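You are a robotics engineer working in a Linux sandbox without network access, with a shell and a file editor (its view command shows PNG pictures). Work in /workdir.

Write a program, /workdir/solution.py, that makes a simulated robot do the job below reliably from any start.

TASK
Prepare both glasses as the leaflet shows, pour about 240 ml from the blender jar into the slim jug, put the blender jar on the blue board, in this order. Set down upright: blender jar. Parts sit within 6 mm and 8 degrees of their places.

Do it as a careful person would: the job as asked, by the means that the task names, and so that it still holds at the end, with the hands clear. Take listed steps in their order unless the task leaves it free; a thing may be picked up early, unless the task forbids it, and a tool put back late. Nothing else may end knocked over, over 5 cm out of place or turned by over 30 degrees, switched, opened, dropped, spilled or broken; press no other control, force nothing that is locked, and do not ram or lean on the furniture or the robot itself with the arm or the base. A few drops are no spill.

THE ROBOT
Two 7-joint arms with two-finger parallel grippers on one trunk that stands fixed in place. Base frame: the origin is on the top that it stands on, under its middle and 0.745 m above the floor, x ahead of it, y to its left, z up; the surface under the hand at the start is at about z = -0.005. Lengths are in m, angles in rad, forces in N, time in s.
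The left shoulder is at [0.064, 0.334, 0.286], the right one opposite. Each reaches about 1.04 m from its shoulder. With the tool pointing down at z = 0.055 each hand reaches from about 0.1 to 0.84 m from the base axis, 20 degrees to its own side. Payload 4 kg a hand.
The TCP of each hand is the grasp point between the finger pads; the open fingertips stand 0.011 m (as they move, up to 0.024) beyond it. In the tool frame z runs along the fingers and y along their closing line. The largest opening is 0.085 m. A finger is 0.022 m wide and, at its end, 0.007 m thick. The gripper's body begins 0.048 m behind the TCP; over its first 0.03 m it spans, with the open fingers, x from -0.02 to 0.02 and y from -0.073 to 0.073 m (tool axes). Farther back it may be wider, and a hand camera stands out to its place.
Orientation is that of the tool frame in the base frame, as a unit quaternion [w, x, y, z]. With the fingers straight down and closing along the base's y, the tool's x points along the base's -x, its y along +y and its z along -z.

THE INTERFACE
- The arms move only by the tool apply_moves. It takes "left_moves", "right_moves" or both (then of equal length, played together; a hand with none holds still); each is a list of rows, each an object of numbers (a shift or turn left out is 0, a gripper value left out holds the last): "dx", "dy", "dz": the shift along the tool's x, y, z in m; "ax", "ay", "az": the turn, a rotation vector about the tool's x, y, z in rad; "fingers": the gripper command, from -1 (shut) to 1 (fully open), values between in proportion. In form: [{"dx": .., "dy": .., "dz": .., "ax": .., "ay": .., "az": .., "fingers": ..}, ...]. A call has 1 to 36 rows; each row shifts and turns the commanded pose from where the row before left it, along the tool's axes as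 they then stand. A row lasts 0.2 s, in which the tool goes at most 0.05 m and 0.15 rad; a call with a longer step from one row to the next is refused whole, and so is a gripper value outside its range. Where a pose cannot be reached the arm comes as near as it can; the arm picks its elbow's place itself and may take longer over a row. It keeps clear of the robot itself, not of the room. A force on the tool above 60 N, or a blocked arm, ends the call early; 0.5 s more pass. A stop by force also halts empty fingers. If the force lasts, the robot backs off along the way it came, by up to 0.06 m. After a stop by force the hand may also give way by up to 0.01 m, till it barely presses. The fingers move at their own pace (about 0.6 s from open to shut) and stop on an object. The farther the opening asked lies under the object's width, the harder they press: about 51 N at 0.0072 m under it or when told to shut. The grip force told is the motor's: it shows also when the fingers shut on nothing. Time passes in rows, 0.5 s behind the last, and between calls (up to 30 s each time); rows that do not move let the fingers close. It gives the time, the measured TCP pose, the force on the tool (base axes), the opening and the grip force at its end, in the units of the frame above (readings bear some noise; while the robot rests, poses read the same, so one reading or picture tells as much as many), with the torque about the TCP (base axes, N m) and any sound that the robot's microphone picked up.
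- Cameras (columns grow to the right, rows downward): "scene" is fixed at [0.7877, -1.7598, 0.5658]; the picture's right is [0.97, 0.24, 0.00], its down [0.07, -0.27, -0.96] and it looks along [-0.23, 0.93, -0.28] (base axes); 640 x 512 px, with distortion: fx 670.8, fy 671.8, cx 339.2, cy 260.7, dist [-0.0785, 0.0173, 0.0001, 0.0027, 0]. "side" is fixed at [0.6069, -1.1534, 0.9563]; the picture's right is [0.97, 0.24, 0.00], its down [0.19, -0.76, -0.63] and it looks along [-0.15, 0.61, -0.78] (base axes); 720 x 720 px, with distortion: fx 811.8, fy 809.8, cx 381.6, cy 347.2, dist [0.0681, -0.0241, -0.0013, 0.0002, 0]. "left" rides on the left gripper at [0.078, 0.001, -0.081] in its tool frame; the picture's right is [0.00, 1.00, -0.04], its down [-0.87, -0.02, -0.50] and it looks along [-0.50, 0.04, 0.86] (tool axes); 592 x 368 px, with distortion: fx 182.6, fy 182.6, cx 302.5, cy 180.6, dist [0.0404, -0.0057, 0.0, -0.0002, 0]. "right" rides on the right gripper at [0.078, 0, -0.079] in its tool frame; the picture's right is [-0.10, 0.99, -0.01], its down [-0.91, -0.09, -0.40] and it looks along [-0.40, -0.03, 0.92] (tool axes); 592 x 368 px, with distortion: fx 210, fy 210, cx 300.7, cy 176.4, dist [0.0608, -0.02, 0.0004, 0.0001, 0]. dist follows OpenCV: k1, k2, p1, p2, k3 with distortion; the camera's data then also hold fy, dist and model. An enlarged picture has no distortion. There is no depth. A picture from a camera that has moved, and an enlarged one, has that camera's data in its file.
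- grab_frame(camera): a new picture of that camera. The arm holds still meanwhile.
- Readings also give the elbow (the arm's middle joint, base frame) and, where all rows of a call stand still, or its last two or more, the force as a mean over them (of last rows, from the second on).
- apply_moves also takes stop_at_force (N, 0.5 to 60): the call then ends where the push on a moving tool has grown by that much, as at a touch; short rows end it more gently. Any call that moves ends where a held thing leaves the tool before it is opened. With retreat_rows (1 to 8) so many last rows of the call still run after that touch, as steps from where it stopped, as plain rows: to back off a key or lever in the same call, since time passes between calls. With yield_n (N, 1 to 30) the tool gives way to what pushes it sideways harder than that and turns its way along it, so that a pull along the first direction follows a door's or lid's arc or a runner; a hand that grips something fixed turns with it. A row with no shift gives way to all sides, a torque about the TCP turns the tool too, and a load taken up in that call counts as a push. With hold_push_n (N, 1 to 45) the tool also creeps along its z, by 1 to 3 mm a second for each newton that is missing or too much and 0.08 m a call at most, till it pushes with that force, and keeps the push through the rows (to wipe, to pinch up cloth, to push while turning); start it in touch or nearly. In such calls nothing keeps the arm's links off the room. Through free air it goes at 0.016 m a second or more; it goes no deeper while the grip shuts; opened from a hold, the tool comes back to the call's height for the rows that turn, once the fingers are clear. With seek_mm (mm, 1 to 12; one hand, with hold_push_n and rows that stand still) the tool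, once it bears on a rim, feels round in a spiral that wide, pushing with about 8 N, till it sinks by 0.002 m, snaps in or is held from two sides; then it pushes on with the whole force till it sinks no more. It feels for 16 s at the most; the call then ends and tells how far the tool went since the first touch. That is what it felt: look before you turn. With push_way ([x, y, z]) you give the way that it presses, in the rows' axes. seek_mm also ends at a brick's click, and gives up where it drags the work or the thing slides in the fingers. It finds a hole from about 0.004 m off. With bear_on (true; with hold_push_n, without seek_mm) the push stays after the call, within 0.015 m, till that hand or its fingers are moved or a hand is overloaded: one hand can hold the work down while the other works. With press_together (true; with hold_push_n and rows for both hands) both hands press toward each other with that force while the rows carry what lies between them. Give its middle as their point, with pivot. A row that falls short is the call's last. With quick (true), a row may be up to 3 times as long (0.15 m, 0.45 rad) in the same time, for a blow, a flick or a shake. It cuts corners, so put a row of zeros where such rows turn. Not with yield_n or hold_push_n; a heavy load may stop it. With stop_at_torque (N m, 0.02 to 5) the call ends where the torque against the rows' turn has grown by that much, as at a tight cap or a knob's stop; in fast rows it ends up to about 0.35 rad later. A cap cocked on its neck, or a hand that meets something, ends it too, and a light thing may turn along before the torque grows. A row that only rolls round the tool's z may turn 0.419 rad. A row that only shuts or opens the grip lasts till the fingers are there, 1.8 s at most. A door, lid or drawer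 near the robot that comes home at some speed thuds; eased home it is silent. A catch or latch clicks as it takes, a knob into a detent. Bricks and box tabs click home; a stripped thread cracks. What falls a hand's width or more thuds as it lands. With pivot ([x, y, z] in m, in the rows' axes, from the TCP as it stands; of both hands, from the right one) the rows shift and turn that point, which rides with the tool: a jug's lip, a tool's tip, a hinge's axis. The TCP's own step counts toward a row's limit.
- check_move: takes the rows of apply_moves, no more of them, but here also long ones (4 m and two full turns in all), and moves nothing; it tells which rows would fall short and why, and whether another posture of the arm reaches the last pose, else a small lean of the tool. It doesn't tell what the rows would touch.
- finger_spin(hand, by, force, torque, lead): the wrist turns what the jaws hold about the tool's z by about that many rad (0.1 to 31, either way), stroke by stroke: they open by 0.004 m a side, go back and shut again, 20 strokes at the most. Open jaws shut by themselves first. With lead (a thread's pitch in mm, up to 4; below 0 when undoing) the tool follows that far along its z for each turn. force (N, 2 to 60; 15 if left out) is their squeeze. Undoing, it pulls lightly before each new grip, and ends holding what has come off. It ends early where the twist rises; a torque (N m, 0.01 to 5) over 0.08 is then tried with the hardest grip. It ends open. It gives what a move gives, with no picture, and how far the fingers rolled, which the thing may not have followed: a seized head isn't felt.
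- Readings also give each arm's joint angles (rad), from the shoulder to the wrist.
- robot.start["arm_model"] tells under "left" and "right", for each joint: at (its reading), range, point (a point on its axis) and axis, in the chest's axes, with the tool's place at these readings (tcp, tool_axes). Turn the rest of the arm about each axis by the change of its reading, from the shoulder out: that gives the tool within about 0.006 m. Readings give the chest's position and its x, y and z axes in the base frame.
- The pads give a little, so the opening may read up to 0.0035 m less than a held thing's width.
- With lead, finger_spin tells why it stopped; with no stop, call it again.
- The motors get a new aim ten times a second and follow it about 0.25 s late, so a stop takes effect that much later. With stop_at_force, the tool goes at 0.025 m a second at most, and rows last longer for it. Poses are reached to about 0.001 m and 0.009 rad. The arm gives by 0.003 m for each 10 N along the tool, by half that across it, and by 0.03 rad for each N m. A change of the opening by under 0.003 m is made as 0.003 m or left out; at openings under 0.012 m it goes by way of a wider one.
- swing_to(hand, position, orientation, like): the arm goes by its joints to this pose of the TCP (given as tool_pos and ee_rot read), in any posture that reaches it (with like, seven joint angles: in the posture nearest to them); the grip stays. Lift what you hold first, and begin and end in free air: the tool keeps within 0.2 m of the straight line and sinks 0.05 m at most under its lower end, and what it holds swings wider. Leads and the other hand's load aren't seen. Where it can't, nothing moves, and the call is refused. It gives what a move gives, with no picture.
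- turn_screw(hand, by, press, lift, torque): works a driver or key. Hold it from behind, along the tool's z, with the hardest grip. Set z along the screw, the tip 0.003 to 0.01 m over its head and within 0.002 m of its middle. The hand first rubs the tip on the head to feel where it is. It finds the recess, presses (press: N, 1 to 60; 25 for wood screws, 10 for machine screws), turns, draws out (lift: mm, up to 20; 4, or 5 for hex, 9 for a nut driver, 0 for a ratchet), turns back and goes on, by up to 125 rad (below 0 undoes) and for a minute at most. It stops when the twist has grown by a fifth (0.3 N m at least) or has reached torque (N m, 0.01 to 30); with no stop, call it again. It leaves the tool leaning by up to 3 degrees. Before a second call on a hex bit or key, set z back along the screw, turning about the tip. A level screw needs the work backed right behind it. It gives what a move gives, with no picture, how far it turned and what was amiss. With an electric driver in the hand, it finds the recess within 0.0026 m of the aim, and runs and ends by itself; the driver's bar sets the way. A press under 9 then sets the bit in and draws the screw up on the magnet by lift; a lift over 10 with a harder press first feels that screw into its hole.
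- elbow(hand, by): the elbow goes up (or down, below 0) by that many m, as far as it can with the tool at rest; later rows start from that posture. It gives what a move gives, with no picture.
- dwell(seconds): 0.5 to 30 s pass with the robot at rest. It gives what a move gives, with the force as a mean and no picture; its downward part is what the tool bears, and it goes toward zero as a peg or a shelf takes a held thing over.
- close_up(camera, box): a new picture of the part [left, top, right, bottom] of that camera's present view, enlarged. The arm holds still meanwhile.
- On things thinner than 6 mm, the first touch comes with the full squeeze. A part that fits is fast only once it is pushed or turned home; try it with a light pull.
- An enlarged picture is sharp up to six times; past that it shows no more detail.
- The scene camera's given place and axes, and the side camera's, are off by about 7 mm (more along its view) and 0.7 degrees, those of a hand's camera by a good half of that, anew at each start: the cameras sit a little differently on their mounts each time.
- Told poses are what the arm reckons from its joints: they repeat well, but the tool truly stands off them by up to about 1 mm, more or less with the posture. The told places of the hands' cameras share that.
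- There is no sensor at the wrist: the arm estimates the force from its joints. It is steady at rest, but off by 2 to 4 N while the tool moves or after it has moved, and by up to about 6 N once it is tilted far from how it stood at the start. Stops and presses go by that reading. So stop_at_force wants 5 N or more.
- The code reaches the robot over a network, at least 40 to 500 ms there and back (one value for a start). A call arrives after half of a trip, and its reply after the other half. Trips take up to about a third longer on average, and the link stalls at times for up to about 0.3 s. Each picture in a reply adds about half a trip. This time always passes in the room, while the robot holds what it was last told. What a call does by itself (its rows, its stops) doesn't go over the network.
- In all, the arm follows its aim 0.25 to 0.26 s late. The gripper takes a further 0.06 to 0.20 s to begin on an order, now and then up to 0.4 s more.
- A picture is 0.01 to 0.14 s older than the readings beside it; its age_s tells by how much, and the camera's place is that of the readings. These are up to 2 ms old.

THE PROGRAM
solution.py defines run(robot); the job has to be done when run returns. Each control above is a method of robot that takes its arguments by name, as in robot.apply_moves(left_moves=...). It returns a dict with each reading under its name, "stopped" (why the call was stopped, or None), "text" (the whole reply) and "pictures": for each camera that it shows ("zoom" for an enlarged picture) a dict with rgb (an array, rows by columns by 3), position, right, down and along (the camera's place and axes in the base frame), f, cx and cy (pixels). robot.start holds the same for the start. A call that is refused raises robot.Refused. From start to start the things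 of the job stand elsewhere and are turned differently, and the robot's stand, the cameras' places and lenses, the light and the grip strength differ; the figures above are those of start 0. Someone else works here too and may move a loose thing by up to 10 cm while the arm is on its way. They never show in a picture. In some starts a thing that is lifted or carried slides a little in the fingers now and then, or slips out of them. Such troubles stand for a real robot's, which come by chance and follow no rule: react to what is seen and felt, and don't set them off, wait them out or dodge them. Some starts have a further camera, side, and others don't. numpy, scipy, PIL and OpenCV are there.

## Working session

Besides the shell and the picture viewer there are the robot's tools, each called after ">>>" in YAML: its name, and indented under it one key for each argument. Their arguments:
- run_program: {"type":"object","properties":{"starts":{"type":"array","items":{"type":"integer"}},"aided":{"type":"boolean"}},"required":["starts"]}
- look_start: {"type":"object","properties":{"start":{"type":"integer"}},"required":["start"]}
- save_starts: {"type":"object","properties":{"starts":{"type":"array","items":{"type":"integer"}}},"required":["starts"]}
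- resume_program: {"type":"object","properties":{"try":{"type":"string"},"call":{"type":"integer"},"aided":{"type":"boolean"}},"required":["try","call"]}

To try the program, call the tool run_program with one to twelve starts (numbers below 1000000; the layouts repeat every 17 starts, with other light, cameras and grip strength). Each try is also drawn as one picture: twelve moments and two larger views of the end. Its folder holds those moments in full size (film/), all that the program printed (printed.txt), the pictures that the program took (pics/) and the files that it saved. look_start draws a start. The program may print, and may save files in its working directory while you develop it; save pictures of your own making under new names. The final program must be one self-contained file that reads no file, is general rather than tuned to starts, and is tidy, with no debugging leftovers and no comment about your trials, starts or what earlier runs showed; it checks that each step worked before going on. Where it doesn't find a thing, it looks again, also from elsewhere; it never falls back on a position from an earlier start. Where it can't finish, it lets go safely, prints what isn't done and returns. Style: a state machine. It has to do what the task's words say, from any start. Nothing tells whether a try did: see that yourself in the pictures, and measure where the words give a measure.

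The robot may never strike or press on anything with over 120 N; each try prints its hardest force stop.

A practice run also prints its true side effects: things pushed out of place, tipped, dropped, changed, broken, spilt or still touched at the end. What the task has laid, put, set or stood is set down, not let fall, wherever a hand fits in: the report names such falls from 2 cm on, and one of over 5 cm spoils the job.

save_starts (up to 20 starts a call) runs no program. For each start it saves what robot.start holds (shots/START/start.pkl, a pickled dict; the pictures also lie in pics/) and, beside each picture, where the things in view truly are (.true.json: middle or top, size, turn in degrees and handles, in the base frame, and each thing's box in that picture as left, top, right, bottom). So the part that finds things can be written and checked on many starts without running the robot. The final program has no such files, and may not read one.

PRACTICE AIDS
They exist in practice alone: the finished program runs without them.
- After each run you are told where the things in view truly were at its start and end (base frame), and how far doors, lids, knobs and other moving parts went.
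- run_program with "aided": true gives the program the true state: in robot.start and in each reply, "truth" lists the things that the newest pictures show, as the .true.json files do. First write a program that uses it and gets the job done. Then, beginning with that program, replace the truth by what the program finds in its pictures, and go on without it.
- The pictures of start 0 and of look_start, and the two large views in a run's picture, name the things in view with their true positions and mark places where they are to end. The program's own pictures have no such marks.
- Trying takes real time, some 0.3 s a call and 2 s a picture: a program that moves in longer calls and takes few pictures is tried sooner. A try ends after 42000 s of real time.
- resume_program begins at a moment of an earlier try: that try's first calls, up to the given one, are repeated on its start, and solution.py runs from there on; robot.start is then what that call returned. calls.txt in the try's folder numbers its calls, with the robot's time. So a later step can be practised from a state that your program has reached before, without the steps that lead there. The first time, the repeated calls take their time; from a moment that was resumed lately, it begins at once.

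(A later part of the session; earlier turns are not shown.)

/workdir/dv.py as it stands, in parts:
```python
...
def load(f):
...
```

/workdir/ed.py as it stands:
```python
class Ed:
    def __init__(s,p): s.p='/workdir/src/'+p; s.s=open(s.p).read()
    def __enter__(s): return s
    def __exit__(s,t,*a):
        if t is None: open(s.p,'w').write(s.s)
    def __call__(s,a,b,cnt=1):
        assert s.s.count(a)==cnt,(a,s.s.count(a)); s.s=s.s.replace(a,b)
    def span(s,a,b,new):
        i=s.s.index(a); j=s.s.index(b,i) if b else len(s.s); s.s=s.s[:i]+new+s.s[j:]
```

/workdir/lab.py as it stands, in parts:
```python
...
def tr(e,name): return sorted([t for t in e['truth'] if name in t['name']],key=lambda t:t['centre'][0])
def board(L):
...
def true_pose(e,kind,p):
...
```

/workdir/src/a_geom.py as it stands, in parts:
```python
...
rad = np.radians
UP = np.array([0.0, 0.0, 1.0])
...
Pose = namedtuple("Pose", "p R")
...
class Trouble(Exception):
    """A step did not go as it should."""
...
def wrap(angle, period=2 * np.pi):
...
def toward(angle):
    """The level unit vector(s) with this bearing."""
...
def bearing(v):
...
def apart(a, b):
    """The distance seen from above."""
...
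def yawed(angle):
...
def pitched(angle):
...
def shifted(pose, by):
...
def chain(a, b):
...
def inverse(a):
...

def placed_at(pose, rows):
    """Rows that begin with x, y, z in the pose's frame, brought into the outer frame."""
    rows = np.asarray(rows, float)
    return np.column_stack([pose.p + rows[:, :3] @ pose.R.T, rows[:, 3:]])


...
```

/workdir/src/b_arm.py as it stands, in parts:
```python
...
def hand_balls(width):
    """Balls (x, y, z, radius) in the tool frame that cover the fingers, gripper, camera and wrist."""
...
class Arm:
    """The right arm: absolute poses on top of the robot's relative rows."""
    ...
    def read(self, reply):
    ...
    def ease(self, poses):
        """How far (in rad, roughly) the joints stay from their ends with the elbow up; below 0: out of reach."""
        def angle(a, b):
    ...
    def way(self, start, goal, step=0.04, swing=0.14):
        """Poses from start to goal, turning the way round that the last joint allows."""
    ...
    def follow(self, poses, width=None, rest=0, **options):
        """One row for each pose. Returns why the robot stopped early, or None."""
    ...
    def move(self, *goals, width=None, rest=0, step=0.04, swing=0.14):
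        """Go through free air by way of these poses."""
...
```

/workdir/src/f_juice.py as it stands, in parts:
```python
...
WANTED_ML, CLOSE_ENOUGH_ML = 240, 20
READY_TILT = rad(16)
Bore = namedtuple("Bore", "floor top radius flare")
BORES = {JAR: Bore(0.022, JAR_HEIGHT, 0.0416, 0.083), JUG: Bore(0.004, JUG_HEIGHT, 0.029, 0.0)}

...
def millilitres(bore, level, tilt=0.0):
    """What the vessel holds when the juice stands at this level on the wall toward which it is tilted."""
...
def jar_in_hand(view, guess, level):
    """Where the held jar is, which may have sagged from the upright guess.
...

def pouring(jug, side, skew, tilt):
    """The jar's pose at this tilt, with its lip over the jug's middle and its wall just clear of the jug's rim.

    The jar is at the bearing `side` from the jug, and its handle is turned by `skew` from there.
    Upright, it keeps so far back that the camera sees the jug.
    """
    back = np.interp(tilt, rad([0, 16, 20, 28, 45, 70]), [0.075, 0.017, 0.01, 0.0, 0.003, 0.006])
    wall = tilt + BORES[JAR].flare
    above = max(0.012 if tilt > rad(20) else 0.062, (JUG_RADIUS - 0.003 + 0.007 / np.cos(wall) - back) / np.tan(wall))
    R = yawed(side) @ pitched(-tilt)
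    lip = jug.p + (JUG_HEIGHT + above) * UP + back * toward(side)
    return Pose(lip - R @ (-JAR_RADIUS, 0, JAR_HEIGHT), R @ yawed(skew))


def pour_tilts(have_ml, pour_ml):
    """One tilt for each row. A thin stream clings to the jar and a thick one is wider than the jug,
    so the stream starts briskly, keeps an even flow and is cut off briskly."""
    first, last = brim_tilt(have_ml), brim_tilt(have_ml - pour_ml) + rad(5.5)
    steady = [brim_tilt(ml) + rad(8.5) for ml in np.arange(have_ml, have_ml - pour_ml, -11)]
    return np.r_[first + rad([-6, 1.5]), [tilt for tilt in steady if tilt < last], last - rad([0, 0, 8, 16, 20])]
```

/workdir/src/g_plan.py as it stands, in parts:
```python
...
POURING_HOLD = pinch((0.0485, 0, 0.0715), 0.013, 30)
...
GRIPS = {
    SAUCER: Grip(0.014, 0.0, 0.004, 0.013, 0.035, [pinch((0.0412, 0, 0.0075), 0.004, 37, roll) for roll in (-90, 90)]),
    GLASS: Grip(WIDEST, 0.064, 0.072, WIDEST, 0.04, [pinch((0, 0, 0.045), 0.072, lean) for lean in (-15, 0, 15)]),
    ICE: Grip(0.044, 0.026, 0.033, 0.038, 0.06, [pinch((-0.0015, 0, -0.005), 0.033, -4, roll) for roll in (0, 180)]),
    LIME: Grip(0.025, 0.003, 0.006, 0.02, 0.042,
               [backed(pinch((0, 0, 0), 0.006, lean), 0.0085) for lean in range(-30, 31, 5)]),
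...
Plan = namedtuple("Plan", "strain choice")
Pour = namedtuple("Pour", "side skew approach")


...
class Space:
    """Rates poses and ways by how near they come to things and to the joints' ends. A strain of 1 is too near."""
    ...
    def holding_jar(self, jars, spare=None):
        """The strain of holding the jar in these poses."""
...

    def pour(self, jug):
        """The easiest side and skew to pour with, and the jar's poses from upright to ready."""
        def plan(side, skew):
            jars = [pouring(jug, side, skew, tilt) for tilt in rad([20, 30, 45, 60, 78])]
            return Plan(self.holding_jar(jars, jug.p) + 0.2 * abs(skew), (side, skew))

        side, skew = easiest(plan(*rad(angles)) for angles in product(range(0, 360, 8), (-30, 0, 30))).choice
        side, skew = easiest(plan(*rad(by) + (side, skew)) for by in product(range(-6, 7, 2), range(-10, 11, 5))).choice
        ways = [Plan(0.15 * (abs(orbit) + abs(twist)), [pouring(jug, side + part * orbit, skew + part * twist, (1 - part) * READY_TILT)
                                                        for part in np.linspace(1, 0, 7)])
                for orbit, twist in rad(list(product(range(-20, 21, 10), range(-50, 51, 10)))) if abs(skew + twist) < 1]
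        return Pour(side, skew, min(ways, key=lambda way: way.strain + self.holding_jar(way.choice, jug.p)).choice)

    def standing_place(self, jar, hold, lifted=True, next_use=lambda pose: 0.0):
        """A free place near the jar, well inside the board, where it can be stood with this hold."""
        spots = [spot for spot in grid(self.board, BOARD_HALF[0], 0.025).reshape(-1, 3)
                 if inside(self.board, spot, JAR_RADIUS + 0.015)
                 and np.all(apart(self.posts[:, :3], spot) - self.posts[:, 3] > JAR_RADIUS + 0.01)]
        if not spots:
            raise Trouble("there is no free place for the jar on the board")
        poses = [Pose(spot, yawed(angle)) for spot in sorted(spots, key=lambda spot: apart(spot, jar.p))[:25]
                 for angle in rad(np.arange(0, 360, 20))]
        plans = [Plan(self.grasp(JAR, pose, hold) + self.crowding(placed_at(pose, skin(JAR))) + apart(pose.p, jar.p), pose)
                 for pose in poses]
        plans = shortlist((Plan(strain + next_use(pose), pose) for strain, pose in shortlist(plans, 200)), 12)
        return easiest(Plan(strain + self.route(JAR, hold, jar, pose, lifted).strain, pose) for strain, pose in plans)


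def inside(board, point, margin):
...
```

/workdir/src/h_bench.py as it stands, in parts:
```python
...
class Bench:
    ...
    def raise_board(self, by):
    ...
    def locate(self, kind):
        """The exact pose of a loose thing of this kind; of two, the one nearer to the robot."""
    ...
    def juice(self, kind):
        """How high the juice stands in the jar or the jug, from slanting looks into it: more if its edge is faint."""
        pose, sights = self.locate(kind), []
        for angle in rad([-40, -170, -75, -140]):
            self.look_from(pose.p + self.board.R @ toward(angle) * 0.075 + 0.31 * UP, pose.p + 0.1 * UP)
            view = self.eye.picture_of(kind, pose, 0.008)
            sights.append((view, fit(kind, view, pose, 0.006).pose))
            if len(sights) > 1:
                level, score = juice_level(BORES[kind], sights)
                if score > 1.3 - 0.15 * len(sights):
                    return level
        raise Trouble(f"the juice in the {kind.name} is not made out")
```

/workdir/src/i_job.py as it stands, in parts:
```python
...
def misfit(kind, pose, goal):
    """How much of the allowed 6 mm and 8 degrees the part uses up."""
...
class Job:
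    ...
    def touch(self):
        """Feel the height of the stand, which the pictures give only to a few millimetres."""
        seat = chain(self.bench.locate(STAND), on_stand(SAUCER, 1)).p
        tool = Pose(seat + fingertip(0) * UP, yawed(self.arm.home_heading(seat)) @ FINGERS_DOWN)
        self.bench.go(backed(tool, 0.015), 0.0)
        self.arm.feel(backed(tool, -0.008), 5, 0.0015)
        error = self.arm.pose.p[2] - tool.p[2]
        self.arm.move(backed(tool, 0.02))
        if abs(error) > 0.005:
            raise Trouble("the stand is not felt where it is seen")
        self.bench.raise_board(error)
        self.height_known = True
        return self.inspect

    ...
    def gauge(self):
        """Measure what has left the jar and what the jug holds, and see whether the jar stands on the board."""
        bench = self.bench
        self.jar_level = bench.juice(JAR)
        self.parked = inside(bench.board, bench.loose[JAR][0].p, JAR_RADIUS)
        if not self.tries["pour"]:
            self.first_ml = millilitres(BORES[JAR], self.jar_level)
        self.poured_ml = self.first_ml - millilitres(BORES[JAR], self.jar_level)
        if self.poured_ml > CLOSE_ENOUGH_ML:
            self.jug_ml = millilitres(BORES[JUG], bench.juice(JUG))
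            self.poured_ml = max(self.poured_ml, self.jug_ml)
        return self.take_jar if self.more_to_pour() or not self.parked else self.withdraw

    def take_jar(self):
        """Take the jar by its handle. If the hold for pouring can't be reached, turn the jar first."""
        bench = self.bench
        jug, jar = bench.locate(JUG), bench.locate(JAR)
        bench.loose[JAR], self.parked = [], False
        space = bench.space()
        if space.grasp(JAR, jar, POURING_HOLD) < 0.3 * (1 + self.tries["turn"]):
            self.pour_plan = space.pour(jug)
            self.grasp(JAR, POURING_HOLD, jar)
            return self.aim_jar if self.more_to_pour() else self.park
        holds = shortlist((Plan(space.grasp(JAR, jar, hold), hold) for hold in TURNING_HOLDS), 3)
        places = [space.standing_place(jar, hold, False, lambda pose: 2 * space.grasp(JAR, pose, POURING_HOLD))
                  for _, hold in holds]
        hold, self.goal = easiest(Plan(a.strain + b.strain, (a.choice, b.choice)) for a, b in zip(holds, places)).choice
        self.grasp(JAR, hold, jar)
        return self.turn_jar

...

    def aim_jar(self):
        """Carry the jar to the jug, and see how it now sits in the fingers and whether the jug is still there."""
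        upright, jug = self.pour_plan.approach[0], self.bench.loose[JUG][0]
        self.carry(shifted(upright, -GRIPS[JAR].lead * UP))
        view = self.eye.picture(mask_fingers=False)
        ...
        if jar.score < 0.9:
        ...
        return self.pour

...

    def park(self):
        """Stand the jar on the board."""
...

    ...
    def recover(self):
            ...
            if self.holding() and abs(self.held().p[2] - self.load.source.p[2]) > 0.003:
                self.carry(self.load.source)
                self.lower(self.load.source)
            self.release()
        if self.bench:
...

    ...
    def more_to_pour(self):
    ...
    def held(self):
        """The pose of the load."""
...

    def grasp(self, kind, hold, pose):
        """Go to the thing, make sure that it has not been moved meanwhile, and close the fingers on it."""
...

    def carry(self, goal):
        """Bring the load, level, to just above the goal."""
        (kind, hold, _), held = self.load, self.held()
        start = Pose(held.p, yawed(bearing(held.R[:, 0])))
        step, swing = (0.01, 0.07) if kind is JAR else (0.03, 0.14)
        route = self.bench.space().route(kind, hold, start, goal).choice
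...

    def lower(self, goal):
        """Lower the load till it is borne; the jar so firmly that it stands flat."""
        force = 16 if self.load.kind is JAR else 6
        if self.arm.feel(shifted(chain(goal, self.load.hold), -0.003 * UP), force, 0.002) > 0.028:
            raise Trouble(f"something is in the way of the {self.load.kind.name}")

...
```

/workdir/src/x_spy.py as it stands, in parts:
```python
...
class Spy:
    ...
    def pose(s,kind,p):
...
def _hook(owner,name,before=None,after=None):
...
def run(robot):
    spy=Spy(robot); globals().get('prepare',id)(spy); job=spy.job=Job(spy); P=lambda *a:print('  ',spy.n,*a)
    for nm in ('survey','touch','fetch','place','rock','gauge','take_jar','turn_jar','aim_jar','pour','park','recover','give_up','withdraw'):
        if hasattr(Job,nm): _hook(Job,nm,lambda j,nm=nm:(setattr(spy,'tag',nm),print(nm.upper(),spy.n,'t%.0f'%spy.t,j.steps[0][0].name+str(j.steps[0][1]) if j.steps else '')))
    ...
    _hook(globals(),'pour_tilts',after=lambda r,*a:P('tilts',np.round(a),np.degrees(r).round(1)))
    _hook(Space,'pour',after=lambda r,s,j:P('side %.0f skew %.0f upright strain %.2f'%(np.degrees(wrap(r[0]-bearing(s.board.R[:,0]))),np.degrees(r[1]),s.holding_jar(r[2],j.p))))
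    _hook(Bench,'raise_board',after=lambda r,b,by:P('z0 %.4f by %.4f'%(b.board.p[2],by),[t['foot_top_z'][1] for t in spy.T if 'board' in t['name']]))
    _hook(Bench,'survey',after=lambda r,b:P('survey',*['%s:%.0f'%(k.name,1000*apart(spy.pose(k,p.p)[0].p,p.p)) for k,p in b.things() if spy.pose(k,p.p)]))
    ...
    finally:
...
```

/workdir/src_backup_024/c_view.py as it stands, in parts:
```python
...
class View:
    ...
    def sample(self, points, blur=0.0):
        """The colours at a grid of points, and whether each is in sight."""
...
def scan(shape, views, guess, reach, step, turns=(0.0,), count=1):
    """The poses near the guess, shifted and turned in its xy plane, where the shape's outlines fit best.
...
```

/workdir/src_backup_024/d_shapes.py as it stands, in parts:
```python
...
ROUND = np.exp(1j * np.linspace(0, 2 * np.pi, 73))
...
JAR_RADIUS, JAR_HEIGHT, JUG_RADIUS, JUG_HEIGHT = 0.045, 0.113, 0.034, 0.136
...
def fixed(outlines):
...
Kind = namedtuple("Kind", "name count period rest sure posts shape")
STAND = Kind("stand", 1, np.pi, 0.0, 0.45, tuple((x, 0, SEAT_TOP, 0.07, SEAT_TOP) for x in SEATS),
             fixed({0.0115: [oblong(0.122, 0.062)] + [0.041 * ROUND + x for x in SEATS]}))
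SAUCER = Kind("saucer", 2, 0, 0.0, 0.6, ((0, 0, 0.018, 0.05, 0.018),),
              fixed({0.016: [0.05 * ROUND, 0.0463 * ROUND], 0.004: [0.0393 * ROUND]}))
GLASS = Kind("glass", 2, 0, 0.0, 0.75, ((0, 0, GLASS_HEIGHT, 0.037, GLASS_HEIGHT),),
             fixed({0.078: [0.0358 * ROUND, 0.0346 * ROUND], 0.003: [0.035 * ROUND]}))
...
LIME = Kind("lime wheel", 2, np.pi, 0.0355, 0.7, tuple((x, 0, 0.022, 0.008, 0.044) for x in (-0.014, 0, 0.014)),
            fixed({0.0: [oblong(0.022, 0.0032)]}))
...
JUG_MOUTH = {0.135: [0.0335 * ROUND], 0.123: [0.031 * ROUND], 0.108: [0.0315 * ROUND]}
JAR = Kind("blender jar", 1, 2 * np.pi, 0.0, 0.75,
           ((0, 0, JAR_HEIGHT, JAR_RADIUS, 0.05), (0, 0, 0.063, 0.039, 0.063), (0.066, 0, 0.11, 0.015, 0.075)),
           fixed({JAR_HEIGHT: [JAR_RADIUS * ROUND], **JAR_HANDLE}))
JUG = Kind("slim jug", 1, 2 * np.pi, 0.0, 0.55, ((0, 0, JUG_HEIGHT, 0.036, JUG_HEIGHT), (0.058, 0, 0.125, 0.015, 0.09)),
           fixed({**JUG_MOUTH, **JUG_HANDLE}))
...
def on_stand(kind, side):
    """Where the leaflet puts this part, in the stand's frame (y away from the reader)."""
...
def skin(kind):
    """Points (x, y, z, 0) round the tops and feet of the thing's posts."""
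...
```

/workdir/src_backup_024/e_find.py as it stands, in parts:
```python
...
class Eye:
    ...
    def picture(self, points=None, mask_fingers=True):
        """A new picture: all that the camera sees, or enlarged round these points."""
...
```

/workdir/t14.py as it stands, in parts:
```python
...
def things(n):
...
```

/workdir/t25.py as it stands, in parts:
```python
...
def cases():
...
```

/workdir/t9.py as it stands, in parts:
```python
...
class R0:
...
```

```bash
cd /workdir && grep -E " side " runs/026_start1[06]/printed.txt; sed -n 1,22p t18.py | cut -c1-260; grep -B3 -A14 "STOP 100" runs/026_start10/printed.txt | cut -c1-130
```

```text
runs/026_start10/printed.txt:   257 side -86 skew -30 upright strain 6.30
runs/026_start16/printed.txt:   244 side 150 skew 40 upright strain 0.22
import sys; sys.argv.append('y')
exec(open('t14.py').read())
def scene(n):
    arm=Arm(R0(n)); B,TH=things(n); st=TH[0][1]
    jar=[x[1] for x in TH if x[0] is JAR][0]; jug=[x[1] for x in TH if x[0] is JUG][0]
    return Space(arm,B,[(STAND,st),(JUG,jug)]+[(k,chain(st,on_stand(k,i))) for k in (SAUCER,GLASS,LIME) for i in (0,1)]),B,jar,jug
if len(sys.argv)==3:
  for n in range(17):
    sp,B,jar,jug=scene(n); by=bearing(B.R[:,0]); D=lambda a:round(np.degrees(wrap(a-by))); balls=hand_balls(0.013); out=[]
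    for lean,skews,ups in ((30,(0,),(0,)),(30,(-30,30),(0,)),(30,(-60,-45,45,60),(0,)),(45,(0,-30,30),(0,)),(60,(0,-30,30),(0,)),(30,(0,-30,30),(0.015,)),(30,(0,-30,30),(0.03,))):
        h=braced(lean); P=[]
        for side,sk,up in product(rad(np.arange(0,360,5)),skews,ups):
            J=[shifted(pouring(jug,side,rad(sk),t),up*UP) for t in rad([0,20,30,45,60,78])]
            c=sp.crowding(np.vstack([placed_at(j,skin(JAR)) for j in J]),jug.p)
            if c<5: P.append((c+sp.strain([chain(j,h) for j in J],balls),c,D(side),sk))
        out.append('%.2f(%.2f) %4d %3d'%min(P))
    print('%2d %4d'%(n,D(bearing(jug.R[:,0]))),((jug.p-B.p)@B.R*1000)[:2].round(),' | '.join(out))
   96 fit glass 0.87 [-0.6 -0.1] -0 true[ 0.1 -0.8 -0.2] y0 t0
   98 grasp b-15 s0 f0 w 0.0719 87.5 F [ 0.2  0.2 -0.1] true[-1.5  0.3 -0.5] y0 t0 j3 0.3
PLACE 98 t239 glass0
!!STOP 100 242.3 stopped in row 6 (right hand): the held thing left the tool; the commanded pose is now the measured one
place: stopped in row 6 (right hand): the held thing left the tool; the commanded pose is now the measured one
RECOVER 100 t242 glass0
   120 survey stand:1 blender jar:1 ice dish:3 glass:0 glass:1 slim jug:1 lime wheel:16 lime wheel:18 ice cube:8 ice cube:6 saucer
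   122 fit saucer 1.87 [-1.1 -0.8] -0 true[ 0.6 -0.3  0.3] y-0 t0
FETCH 122 t290 glass0
   124 fit glass 1.20 [-0.2  0. ] -0 true[ 0.5 -0.3 -0.2] y0 t0
   124 strain 0.10
   126 fit glass 0.84 [-0.7 -0.1] -0 true[ 0.2  0.2 -0.2] y0 t0
   128 grasp b-15 s0 f0 w 0.0728 87.8 F [-0.1  0.6  0. ] true[-1.  -0.6 -1.3] y-0 t0 j3 -0.7
PLACE 128 t302 glass0
   130 carry b-15 s0 f0 w 0.0728 87.4 F [-0.2  1.7 -2.2] true[-0.8  0.3 -1.2] y-0 t0 j3 -0.6
   131 short 4.0
   131 lower b-15 s0 f0 w 0.0728 87.4 F [ 0.8  0.2 -0.4] true[-0.8 -0.4 -1.2] y-0 t0 j3 -0.6
   135 fit saucer 0.80 [-0.7 -0.5] -0 true[ 0.2 -0.5  0.3] y-0 t0
```

```bash
cd /workdir
sed -n 1,14p t14.py | cut -c1-220; cat > t29.py <<'EOF'
import sys; N=int(sys.argv[1]); sys.argv=sys.argv[:1]+['a','b']
exec(open('t18.py').read())
h=POURING_HOLD
def gap(a,b):
    A,Bq=placed_at(a[1],a[0].posts),placed_at(b[1],b[0].posts)
    return (apart(A[:,None,:3],Bq[:,:3])-A[:,None,3]-Bq[:,3]).min()
def moved_scenes(N):
    rng=np.random.default_rng(1)
    for n in range(17):
        arm=Arm(R0(n)); B,TH0=things(n)
        for k in range(N):
            TH=list(TH0); K=(STAND,JUG)[k%2]; i=[j for j,t in enumerate(TH) if t[0] is K][0]; d=np.zeros(3)
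            for _ in range(300*(k>0)):
                dd=rng.choice([0.03,0.04,0.06,0.1])*toward(rng.uniform(0,6.3)); q=(K,shifted(TH[i][1],dd))
                if all(inside(B,p[:3],p[3]-0.01) for p in placed_at(q[1],K.posts[:2 if K is STAND else 1])) and min(gap(q,t) for j,t in enumerate(TH) if j!=i)>0: TH[i]=q; d=dd; break
            st=TH[0][1]; jar=[x[1] for x in TH if x[0] is JAR][0]; jug=[x[1] for x in TH if x[0] is JUG][0]
            yield '%d %s %s'%(n,K.name,(d@B.R*1000)[:2].round()),Space(arm,B,[(STAND,st),(JUG,jug)]+[(k,chain(st,on_stand(k,i))) for k in (SAUCER,GLASS,LIME) for i in (0,1)]),B,jar,jug
def mingap(sp,balls,spare=None):
    posts=sp.posts if spare is None else sp.posts[apart(sp.posts[:,:3],spare)>sp.posts[:,3]]
    out=np.stack([apart(balls[:,None,:3],posts[:,:3])-posts[:,3],balls[:,None,2]-posts[:,2]])
    _,y,z,r=placed_at(inverse(sp.board),balls).T
    return 1000*(np.c_[np.linalg.norm(np.maximum(out,0),axis=0)+np.minimum(out.max(0),0),np.maximum(0.19+0.4*z-y,z-0.27)]-r[:,None]).min()
if __name__=='__main__':
  R=[]
  for name,sp,B,jar,jug in moved_scenes(N):
    by=bearing(B.R[:,0]); P=sp.pour(jug); side,sk,W=P[:3]
    J=[pouring(jug,side,sk,rad(t)) for t in range(20,80,4)]
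    row=[min(mingap(sp,placed_at(j,skin(JAR)),jug.p) for j in S) for S in (J,W)]+[min(mingap(sp,placed_at(chain(j,h),hand_balls(0.013))) for j in S) for S in (J,W)]+[100*sp.arm.ease([chain(j,h) for j in S]) for S in (J,W)]
    R.append(row)
    if min(row)<6: print(name,'side %.0f skew %.0f'%(np.degrees(wrap(side-by)),np.degrees(sk)),'jar/hand/ease',np.round(row))
  print(len(R),(np.array(R)<6).sum(0))
EOF
timeout 550 python t29.py 9
```

```text
import sys; sys.argv.append('x')
src=open('t9.py').read(); exec(src[:src.index('def carried')]); 
def things(n):
    T=sum((truth(m) for m in S if m%17==n),[]); out=[]
    b=[t for t in T if t['name']=='blue board'][0]; B=Pose(at_height(b['centre'],b['foot_top_z'][1]),yawed(rad(b['yaw'])))
    for k,nm in((STAND,'teak'),(SAUCER,'saucer'),(GLASS,'juice glass'),(ICE,'ice cube'),(LIME,'lime'),(JAR,'blender'),(JUG,'slim')):
        for t in T:
            if nm in t['name']:
                p=tpose(t,B.p[2]+k.rest)
                if all(kk is not k or apart(q.p,p.p)>0.01 for kk,q in out): out.append((k,p))
    return B,out
def hn(h): return 'b%.0f s%.0f f%d'%(np.degrees(np.arccos(-h.R[2,2]))*np.sign(-h.R[0,2]),np.degrees(wrap(bearing(h.R[:,1])-np.pi/2,np.pi)),h.R[1,1]<0)
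if len(sys.argv)==2:
  for n in range(17):
```

```bash
cd /workdir && ls -la t29.py && pgrep -af "python t29" ; (time timeout 300 python -u t29.py 3) 2>&1 | tail -30
```

```text
-rw-r--r-- 1 agent agent 2135 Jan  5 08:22 t29.py

real	0m0.500s
user	0m0.556s
sys	0m0.074s
```

```bash
cd /workdir && tail -n 5 t29.py | cut -c1-200
```

```text
    J=[pouring(jug,side,sk,rad(t)) for t in range(20,80,4)]
    row=[min(mingap(sp,placed_at(j,skin(JAR)),jug.p) for j in S) for S in (J,W)]+[min(mingap(sp,placed_at(chain(j,h),hand_balls(0.013))) for j in S) for S in (J,W)]+[100*sp.arm.ease([chain(j,h) for j 
    R.append(row)
    if min(row)<6: print(name,'side %.0f skew %.0f'%(np.degrees(wrap(side-by)),np.degrees(sk)),'jar/hand/ease',np.round(row))
  print(len(R),(np.array(R)<6).sum(0))
```

```bash
cd /workdir && grep -n "exit\|__name__" t9.py t14.py t18.py | cut -c1-160; sed -n 1,12p t9.py | cut -c1-200; python -u t29.py 1; echo rc $?
```

```text
t9.py:1:__name__='x'
__name__='x'
exec(open('t4.py').read())
class R0:
    def __init__(s,n): s.start=pickle.load(open(f'shots/{n}/start.pkl','rb'))
def carried(pose,balls): return np.c_[pose.p+balls[:,:3]@pose.R.T,balls[:,3]]
def clearance(balls,posts,B):
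    d=np.stack([apart(balls[:,None,:3],posts[None,:,:3])-posts[:,3],balls[:,None,2]-posts[:,2]])
    gap=(np.linalg.norm(np.maximum(d,0),axis=0)+np.minimum(d.max(0),0)).min(1)
    x,y,z=((balls[:,:3]-B.p)@B.R).T
    wall=np.maximum((0.19+0.4*z-y)*0.93,z-0.27)
    return (np.minimum(gap,wall)-balls[:,3]).min()
LIP=np.array([-0.045,0,0.113])
rc 0
```

```bash
cd /workdir && sed -i "s/if __name__=='__main__':/if N:/" t29.py && timeout 400 python -u t29.py 9
```

```text
6 slim jug [-56.  22.] side -59 skew -5 jar/hand/ease [ 13. -10.  37.  46.  48.  65.]
7 slim jug [ 25. -17.] side -32 skew -25 jar/hand/ease [13. 13. 77. 62. 26.  5.]
8 stand [40.  3.] side -93 skew -25 jar/hand/ease [  4. -10.  24.  61.  24.  51.]
9 stand [58. 16.] side -24 skew -25 jar/hand/ease [12.  9. 74. 41. 25. -1.]
9 stand [ 58. -16.] side -58 skew -20 jar/hand/ease [21.  6. 50. 39. 69. 20.]
10 slim jug [-40.  -2.] side -86 skew -30 jar/hand/ease [ 12. -10.  35.  44.  39.  41.]
10 stand [ 28. -29.] side -86 skew -30 jar/hand/ease [12. -4. 33. 52. 38. 48.]
10 slim jug [38. 12.] side 158 skew 40 jar/hand/ease [ 3.  2. 73. 33.  6. 35.]
10 stand [30. -1.] side -88 skew -25 jar/hand/ease [ 12. -10.  34.  58.  31.  54.]
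10 stand [ 38. -11.] side -86 skew -30 jar/hand/ease [ 12. -10.  33.  41.  38.  48.]
11 stand [26. 15.] side -21 skew -20 jar/hand/ease [12.  6. 80. 59. 26.  2.]
15 stand [35. 19.] side -23 skew -25 jar/hand/ease [ 11.   7.  77.  58.  16. -30.]
153 [2 8 0 0 1 4]
```

```bash
cd /workdir && python - <<'EOF'
from ed import Ed
with Ed('f_juice.py') as e:
    e('READY_TILT = rad(16)\n','')
    e('JUG: Bore(0.004, JUG_HEIGHT, 0.029, 0.0)}','''JUG: Bore(0.004, 0.112, 0.029, 0.0)}
# side: the jar's bearing from the jug; skew: how far its handle is turned from there. While it is still upright,
# these two are greater by orbit and twist, and it keeps `back` from the jug's middle and `rise` higher up.
Pour = namedtuple("Pour", "jug side skew orbit twist back rise", defaults=(0.0, 0.0, 0.075, 0.0))''')
    e.span('def pouring(','def pour_tilts','''def pouring(pour, tilt):
    """The jar's pose at this tilt: its lip comes over the jug's middle, with its wall just clear of the jug's rim."""
    early, high = np.interp(tilt, rad([0, 16]), [1, 0]), np.interp(tilt, rad([8, 26]), [1, 0])
    back = np.interp(tilt, rad([0, 16, 20, 28, 45, 70]), [pour.back, 0.017, 0.01, 0.0, 0.003, 0.006])
    side, wall = pour.side + early * pour.orbit, tilt + BORES[JAR].flare
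    above = max(0.012 if tilt > rad(20) else 0.062, (JUG_RADIUS - 0.003 + 0.007 / np.cos(wall) - back) / np.tan(wall))
    R = yawed(side) @ pitched(-tilt)
    lip = pour.jug.p + (JUG_HEIGHT + above + high * pour.rise) * UP + back * toward(side)
    return Pose(lip - R @ (-JAR_RADIUS, 0, JAR_HEIGHT), R @ yawed(pour.skew + early * pour.twist))


''')
with Ed('g_plan.py') as e:
    e('Pour = namedtuple("Pour", "side skew approach")\n','')
    e.span('    def pour(self, jug):','    def standing_place','''    def pour(self, jug):
        """The easiest way to pour into the jug."""
        def best(pours, tilts):
            return min(pours, key=lambda pour: (
                self.holding_jar([pouring(pour, tilt) for tilt in rad(tilts)], jug.p) + 3 * (pour.rise - pour.back)
                + 0.2 * abs(pour.skew) + 0.15 * (abs(pour.orbit) + abs(pour.twist))))

        flowing, coming = (20, 30, 45, 60, 78), (0, 4, 8, 12, 16, 20)
        rough = best((Pour(jug, *rad(angles)) for angles in product(range(0, 360, 8), (-30, 0, 30))), flowing)
        fine = best((Pour(jug, rough.side + rad(side), rough.skew + rad(skew))
                     for side, skew in product(range(-6, 7, 2), range(-10, 11, 5))), flowing)
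        ways = product(rad([-20, -10, 0, 10, 20]), rad([-50, -30, -15, 0, 15, 30, 50]), (0.075, 0.045), (0.0, 0.025, 0.05))
        return best((Pour(jug, fine.side, fine.skew, *way) for way in ways if abs(fine.skew + way[1]) < 1), coming)

''')
with Ed('d_shapes.py') as e: e('STAND = Kind("stand", 1, np.pi, 0.0, 0.45,','STAND = Kind("stand", 1, np.pi, 0.0, 0.65,')
with Ed('h_bench.py') as e:
    e('more if its edge is faint."""','None if its edge stays faint."""')
    e('''                    return level
        raise Trouble(f"the juice in the {kind.name} is not made out")
''','''                    return level
        return None
''')
with Ed('i_job.py') as e:
    e('''        """Feel the height of the stand, which the pictures give only to a few millimetres."""
        seat = chain(self.bench.locate(STAND), on_stand(SAUCER, 1)).p
''','''        """Check the height that the pictures give by feeling for the stand."""
        stand = self.bench.locate(STAND)
        seat = chain(stand, on_stand(SAUCER, 1)).p
''')
    e('''        if abs(error) > 0.005:
            raise Trouble("the stand is not felt where it is seen")
        self.bench.raise_board(error)
''','''        if abs(error) > 0.005 or misfit(STAND, self.bench.locate(STAND), stand) > 1:
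            raise Trouble("the stand is not felt where it is seen")
        self.bench.raise_board(0.7 * error)
''')
    e.span('        self.jar_level = bench.juice(JAR)','        return self.take_jar if self.more','''        self.jar_level = bench.juice(JAR)
        self.parked = inside(bench.board, bench.loose[JAR][0].p, JAR_RADIUS)
        if self.jar_level is None:
            raise Trouble("the juice in the blender jar is not made out")
        if not self.tries["pour"]:
            self.first_ml = millilitres(BORES[JAR], self.jar_level)
        self.poured_ml = self.first_ml - millilitres(BORES[JAR], self.jar_level)
        if self.poured_ml > CLOSE_ENOUGH_ML:
            level = bench.juice(JUG)
            self.jug_ml = millilitres(BORES[JUG], level) if level else self.poured_ml
            self.poured_ml = max(self.poured_ml, self.jug_ml)
''')
    e('''            return self.aim_jar if self.more_to_pour() else self.park
''','''            return self.lift_jar
''')
    e.span('    def aim_jar(self):','    def park(self):','''    def lift_jar(self):
        """Lift the jar off the board. If it sags much in the fingers, stand it down and take it anew."""
        source = self.load.source
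        self.arm.move(shifted(self.arm.aim, 0.045 * UP), step=0.008, rest=3)
        slid = self.check_jar(self.eye.picture(mask_fingers=False))
        if slid > 0.012:
            raise Trouble("the jar has slid in the fingers")
        return self.aim_jar if self.more_to_pour() else self.park

    def aim_jar(self):
        """Carry the jar to the jug, and see how it now sits in the fingers and whether the jug is still there."""
        jug = self.pour_plan.jug
        self.carry(shifted(pouring(self.pour_plan, 0.0), -GRIPS[JAR].lead * UP))
        self.check_jar(self.eye.picture(mask_fingers=False))
        return self.pour

''')
EOF
echo ok
```

```text
ok
```

```bash
cd /workdir && python - <<'EOF'
from ed import Ed
with Ed('a_geom.py') as e:
    e('''def placed_at(pose, rows):''','''def levelled(pose):
    return Pose(pose.p, yawed(bearing(pose.R[:, 0])))


def placed_at(pose, rows):''')
with Ed('f_juice.py') as e:
    e('def pouring(','''def jug_shows(view, jug, jar):
    """Whether the jug's mouth shows at its place, as far as that is in the picture and not behind the held jar."""
    eye, mouth = view.pose.p, jar.p + JAR_HEIGHT * jar.R[:, 2]
    rim = jug.p + JUG_HEIGHT * UP + JUG_RADIUS * toward(np.angle(ROUND))
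    free = apart(eye + (rim - eye) * (mouth - eye)[2] / (rim - eye)[:, 2:], mouth) > JAR_RADIUS + 0.002
    share = np.mean(view.sample(rim[None])[1] * free)
    return scan(fixed(JUG_MOUTH), [view], jug, 0.004, 0.001)[0].score > 0.45 * (share - 0.1)


def pouring(''')
with Ed('i_job.py') as e:
    e.span('    def lift_jar(self):','    def park(self):','''    def lift_jar(self):
        """Lift the jar a little, and see that the fingers hold it well."""
        self.arm.move(shifted(self.arm.aim, GRIPS[JAR].lead * UP), step=0.008, rest=3)
        self.check_jar()
        return self.aim_jar if self.more_to_pour() else self.park

    def aim_jar(self):
        """Carry the jar to the jug, and see how it now sits in the fingers and whether the jug is still there."""
        self.carry(shifted(pouring(self.pour_plan, 0.0), -GRIPS[JAR].lead * UP))
        view = self.check_jar()
        if not jug_shows(view, self.pour_plan.jug, self.held()):
            raise Trouble("the slim jug is not where it was")
        return self.pour

    def pour(self):
        """Tilt the jar over the jug as far as the lacking juice asks, and right it again."""
        def tools(tilts):
            return [chain(pouring(self.pour_plan, tilt), self.load.hold) for tilt in tilts]

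        tilts = pour_tilts(millilitres(BORES[JAR], self.jar_level), WANTED_ML - self.poured_ml)
        self.arm.move(*tools([*np.arange(0, tilts[0] - rad(1), rad(2)), tilts[0]]), step=0.01, swing=0.07)
        self.tries["pour"] += 1
        self.arm.follow(tools(tilts[1:]), rest=4)
        self.arm.move(*tools(np.arange(0, np.arccos(self.held().R[2, 2]), rad(4))[::-1]), step=0.025)
        return self.park

''')
    e('''        (kind, hold, _), held = self.load, self.held()
        start = Pose(held.p, yawed(bearing(held.R[:, 0])))
''','''        (kind, hold, source), held = self.load, levelled(self.held())
        start = shifted(held, -np.clip(held.p[2] - source.p[2], 0, GRIPS[kind].lead * (kind is JAR)) * UP)
''')
    e('''    def grasp(self, kind, hold, pose):''','''    def check_jar(self):
        """Measure how the jar sits in the fingers; the more it has slid, the surer that must be. Returns the picture."""
        view = self.eye.picture(mask_fingers=False)
        guess = levelled(chain(self.arm.pose, inverse(self.load.hold)))
        jar, score = jar_in_hand(view, guess, self.jar_level)
        slid = np.linalg.norm(jar.p - guess.p + JAR_HEIGHT * (jar.R[:, 2] - UP))
        if score < 0.15 + 7 * slid or slid > 0.014:
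            raise Trouble("the blender jar does not sit in the fingers as it should")
        self.load = self.load._replace(hold=chain(inverse(jar), self.arm.pose))
        return view

    def grasp(self, kind, hold, pose):''')
    e('''                self.carry(self.load.source)
                self.lower(self.load.source)
''','''                self.carry(self.load.source)
                self.lower(self.load.source, leeway=0.05)
''')
    e('def lower(self, goal):','def lower(self, goal, leeway=0.028):')
    e('force, 0.002) > 0.028:','force, 0.002) > leeway:')
with Ed('x_spy.py') as e:
    e("'turn_jar','aim_jar'","'turn_jar','lift_jar','aim_jar'")
    e.span("    _hook(Space,'pour'","    _hook(Bench,'raise_board'","""    _hook(Space,'pour',after=lambda r,s,j:P('side %.0f'%np.degrees(wrap(r.side-bearing(s.board.R[:,0]))),np.degrees(r[2:5]).round(),r[5:],'strain %.2f'%s.holding_jar([pouring(r,t) for t in rad([0,4,8,12,16,20,30,45,60,78])],j.p)))
""")
with Ed('../t29.py') as e:
    e("P=sp.pour(jug); side,sk,W=P[:3]","t0=time.time(); P=sp.pour(jug); t0=time.time()-t0; side,sk=P[1:3]; W=[pouring(P,rad(t)) for t in range(0,20,2)]")
    e("pouring(jug,side,sk,rad(t))","pouring(P,rad(t))")
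    e("if min(row)<6: print(name,","if min(row)<6 or N==1: print(name,np.degrees(P[3:5]).round(),P[5:],'%.1fs'%t0,")
EOF
timeout 100 python -u t29.py 1; timeout 450 python -u t29.py 9
cat > t30.py <<'EOF'
exec(open('t25.py').read().split("if __name__")[0])
for run,e,v,g,t in cases():
    if not tr(e,'slim') or e['tag']!='aim_jar': continue
    jug=true_pose(e,JUG,g.p)
    print(run,e['n'],jug_shows(v,jug,g),[int(jug_shows(v,shifted(jug,0.02*toward(a)),g)) for a in np.arange(0,6.2,0.8)])
EOF
python t30.py
```

```text
0 stand [0. 0.] [  0. -30.] (0.075, 0.0) 0.4s side -34 skew -20 jar/hand/ease [21. 21. 81. 68. 40. 26.]
1 stand [0. 0.] [  0. -30.] (0.075, 0.0) 0.4s side -28 skew -20 jar/hand/ease [19. 19. 80. 63. 38. 35.]
2 stand [0. 0.] [  0. -30.] (0.075, 0.0) 0.4s side -36 skew -10 jar/hand/ease [23. 22. 66. 50. 45. 36.]
3 stand [0. 0.] [  0. -30.] (0.075, 0.0) 0.4s side -31 skew -10 jar/hand/ease [25. 25. 74. 65. 39. 27.]
4 stand [0. 0.] [-10. -15.] (0.075, 0.0) 0.4s side -41 skew -20 jar/hand/ease [29. 26. 81. 78. 54. 45.]
5 stand [0. 0.] [  0. -30.] (0.075, 0.0) 0.4s side -34 skew -10 jar/hand/ease [26. 27. 74. 74. 41. 31.]
6 stand [0. 0.] [ 10. -15.] (0.075, 0.025) 0.4s side 155 skew 40 jar/hand/ease [18. 24. 73. 74. 31. 32.]
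7 stand [0. 0.] [  0. -30.] (0.075, 0.0) 0.4s side -28 skew -25 jar/hand/ease [21. 21. 76. 47. 34. 16.]
8 stand [0. 0.] [  0. -30.] (0.045, 0.0) 0.4s side -27 skew -10 jar/hand/ease [22. 22. 84. 51. 32. 14.]
9 stand [0. 0.] [  0. -30.] (0.075, 0.0) 0.4s side -40 skew -20 jar/hand/ease [23. 22. 67. 57. 48. 37.]
10 stand [0. 0.] [ 10. -30.] (0.075, 0.025) 0.4s side 156 skew 40 jar/hand/ease [11. 17. 73. 42. 18. 36.]
11 stand [0. 0.] [  0. -30.] (0.075, 0.0) 0.4s side -31 skew -20 jar/hand/ease [25. 25. 81. 72. 46. 35.]
12 stand [0. 0.] [  0. -30.] (0.075, 0.0) 0.4s side -39 skew -20 jar/hand/ease [28. 28. 65. 60. 54. 53.]
13 stand [0. 0.] [ 10. -30.] (0.075, 0.025) 0.4s side 155 skew 40 jar/hand/ease [15. 21. 73. 43. 27. 35.]
14 stand [0. 0.] [ 10. -30.] (0.075, 0.025) 0.4s side 159 skew 40 jar/hand/ease [16. 21. 73. 53. 26. 34.]
15 stand [0. 0.] [  0. -30.] (0.075, 0.0) 0.4s side -41 skew -20 jar/hand/ease [21. 21. 81. 69. 46. 35.]
16 stand [0. 0.] [  0. -30.] (0.075, 0.0) 0.4s side -36 skew -20 jar/hand/ease [28. 28. 72. 61. 44. 31.]
17 [0 0 0 0 0 0]
7 slim jug [ 25. -17.] [  0. -30.] (0.075, 0.0) 0.4s side -32 skew -25 jar/hand/ease [13. 13. 77. 62. 26.  5.]
8 stand [40.  3.] [0. 0.] (0.075, 0.05) 0.4s side -93 skew -25 jar/hand/ease [ 4. 28. 24. 98. 24. 59.]
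9 stand [58. 16.] [  0. -30.] (0.075, 0.0) 0.4s side -24 skew -25 jar/hand/ease [12.  9. 74. 41. 25. -1.]
10 slim jug [38. 12.] [ 10. -30.] (0.075, 0.05) 0.4s side 158 skew 40 jar/hand/ease [ 3. 12. 73. 48.  6. 44.]
11 stand [26. 15.] [  0. -30.] (0.045, 0.0) 0.4s side -21 skew -20 jar/hand/ease [12. 12. 80. 47. 26.  2.]
15 stand [35. 19.] [  0. -30.] (0.045, 0.0) 0.4s side -23 skew -25 jar/hand/ease [ 11.  11.  77.  45.  16. -30.]
153 [2 0 0 0 1 4]
runs/022_start22 52 True [0, 0, 0, 0, 0, 0, 1, 0]
runs/024_start15 230 True [0, 0, 0, 0, 0, 0, 0, 0]
runs/024_start6 234 True [1, 1, 0, 0, 0, 0, 0, 0]
runs/024_start6 280 True [1, 1, 0, 0, 0, 0, 1, 0]
runs/026_start10 265 True [0, 0, 0, 0, 0, 0, 0, 0]
runs/026_start16 252 True [1, 1, 0, 0, 0, 0, 1, 1]
runs/026_start23 254 True [1, 1, 1, 0, 1, 1, 1, 1]
runs/026_start23 302 True [1, 1, 1, 0, 0, 1, 1, 1]
runs/026_start23 350 True [1, 1, 1, 1, 0, 1, 1, 1]
runs/026_start23 398 True [1, 1, 1, 1, 0, 1, 1, 1]
runs/026_start23 446 True [1, 1, 0, 1, 1, 1, 1, 1]
```

```bash
cd /workdir && python - <<'EOF'
from ed import Ed
with Ed('g_plan.py') as e:
    e('rad([-50, -30, -15, 0, 15, 30, 50])','rad(np.arange(-60, 61, 15))'); e('way[1]) < 1), coming','way[1]) < 1.5), coming')
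with Ed('i_job.py') as e:
    e('''        (kind, hold, source), held = self.load, levelled(self.held())
        start = shifted(held, -np.clip(held.p[2] - source.p[2], 0, GRIPS[kind].lead * (kind is JAR)) * UP)
        step, swing = (0.01, 0.07) if kind is JAR else (0.03, 0.14)
''','''        kind, hold, source = self.load
        start, step, swing = levelled(self.held()), 0.03, 0.14
        if kind is JAR:
            lifted = np.clip(start.p[2] - source.p[2], 0, GRIPS[JAR].lead)
            start, step, swing = shifted(start, -lifted * UP), 0.01, 0.07
''')
with Ed('x_spy.py') as e:
    e("        print('FIN',","        print('END',[(t['name'][-3:],t['tilt'],t['centre'][2]) for t in spy.T if t['name'] in ('blender jar','slim jug')])\n        print('FIN',")
EOF
timeout 450 python -u t29.py 9; cat > score.py <<'EOF'
import sys,re,numpy as np
for r in sys.argv[1:]:
    T=open(r+'/printed.txt').read(); L=T.split('\n'); o=[]
    for l in L:
        if l.startswith('END') and 'true' in l:
            M=re.findall(r'true\[([^\]]*)\] y(\S+) t(\d+)',l); V=[np.array(m[0].split(),float) for m in M]
            o.append('%s %.1f/%d/%d'%(l[4:7],max(np.linalg.norm(v) for v in V),max(abs(int(m[1])) for m in M),max(int(m[2]) for m in M)))
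        elif l.startswith('END'): o.append(l[4:].replace("'",'').replace(' ',''))
    print('==',r[5:],' '.join(o),'rocks',T.count('\nROCK'),'places',T.count('\nPLACE'),[l for l in L if l.startswith('FIN')][0][:14] if 'FIN' in T else 'CRASH')
    for l in [l for l in L if re.match(r'(!!MOVED|!!SOUND|Not|Done|Trace|[a-z_]+: |[A-Za-z]+Error)',l)][:8]: print('    ',l[:130])
EOF
./build.sh src/x_spy.py
```

```text
7 slim jug [ 25. -17.] [  0. -30.] (0.075, 0.0) 0.5s side -32 skew -25 jar/hand/ease [13. 13. 77. 62. 26.  5.]
8 stand [40.  3.] [0. 0.] (0.075, 0.05) 0.5s side -93 skew -25 jar/hand/ease [ 4. 28. 24. 98. 24. 59.]
9 stand [58. 16.] [ 10. -45.] (0.075, 0.0) 0.5s side -24 skew -25 jar/hand/ease [12. 15. 74. 43. 25. -0.]
10 slim jug [38. 12.] [ 10. -30.] (0.075, 0.05) 0.5s side 158 skew 40 jar/hand/ease [ 3. 12. 73. 48.  6. 44.]
11 stand [26. 15.] [  0. -45.] (0.075, 0.0) 0.5s side -21 skew -20 jar/hand/ease [12. 13. 80. 56. 26.  2.]
15 stand [35. 19.] [  0. -45.] (0.075, 0.0) 0.5s side -23 skew -25 jar/hand/ease [ 11.  11.  77.  54.  16. -30.]
153 [2 0 0 0 1 4]
```

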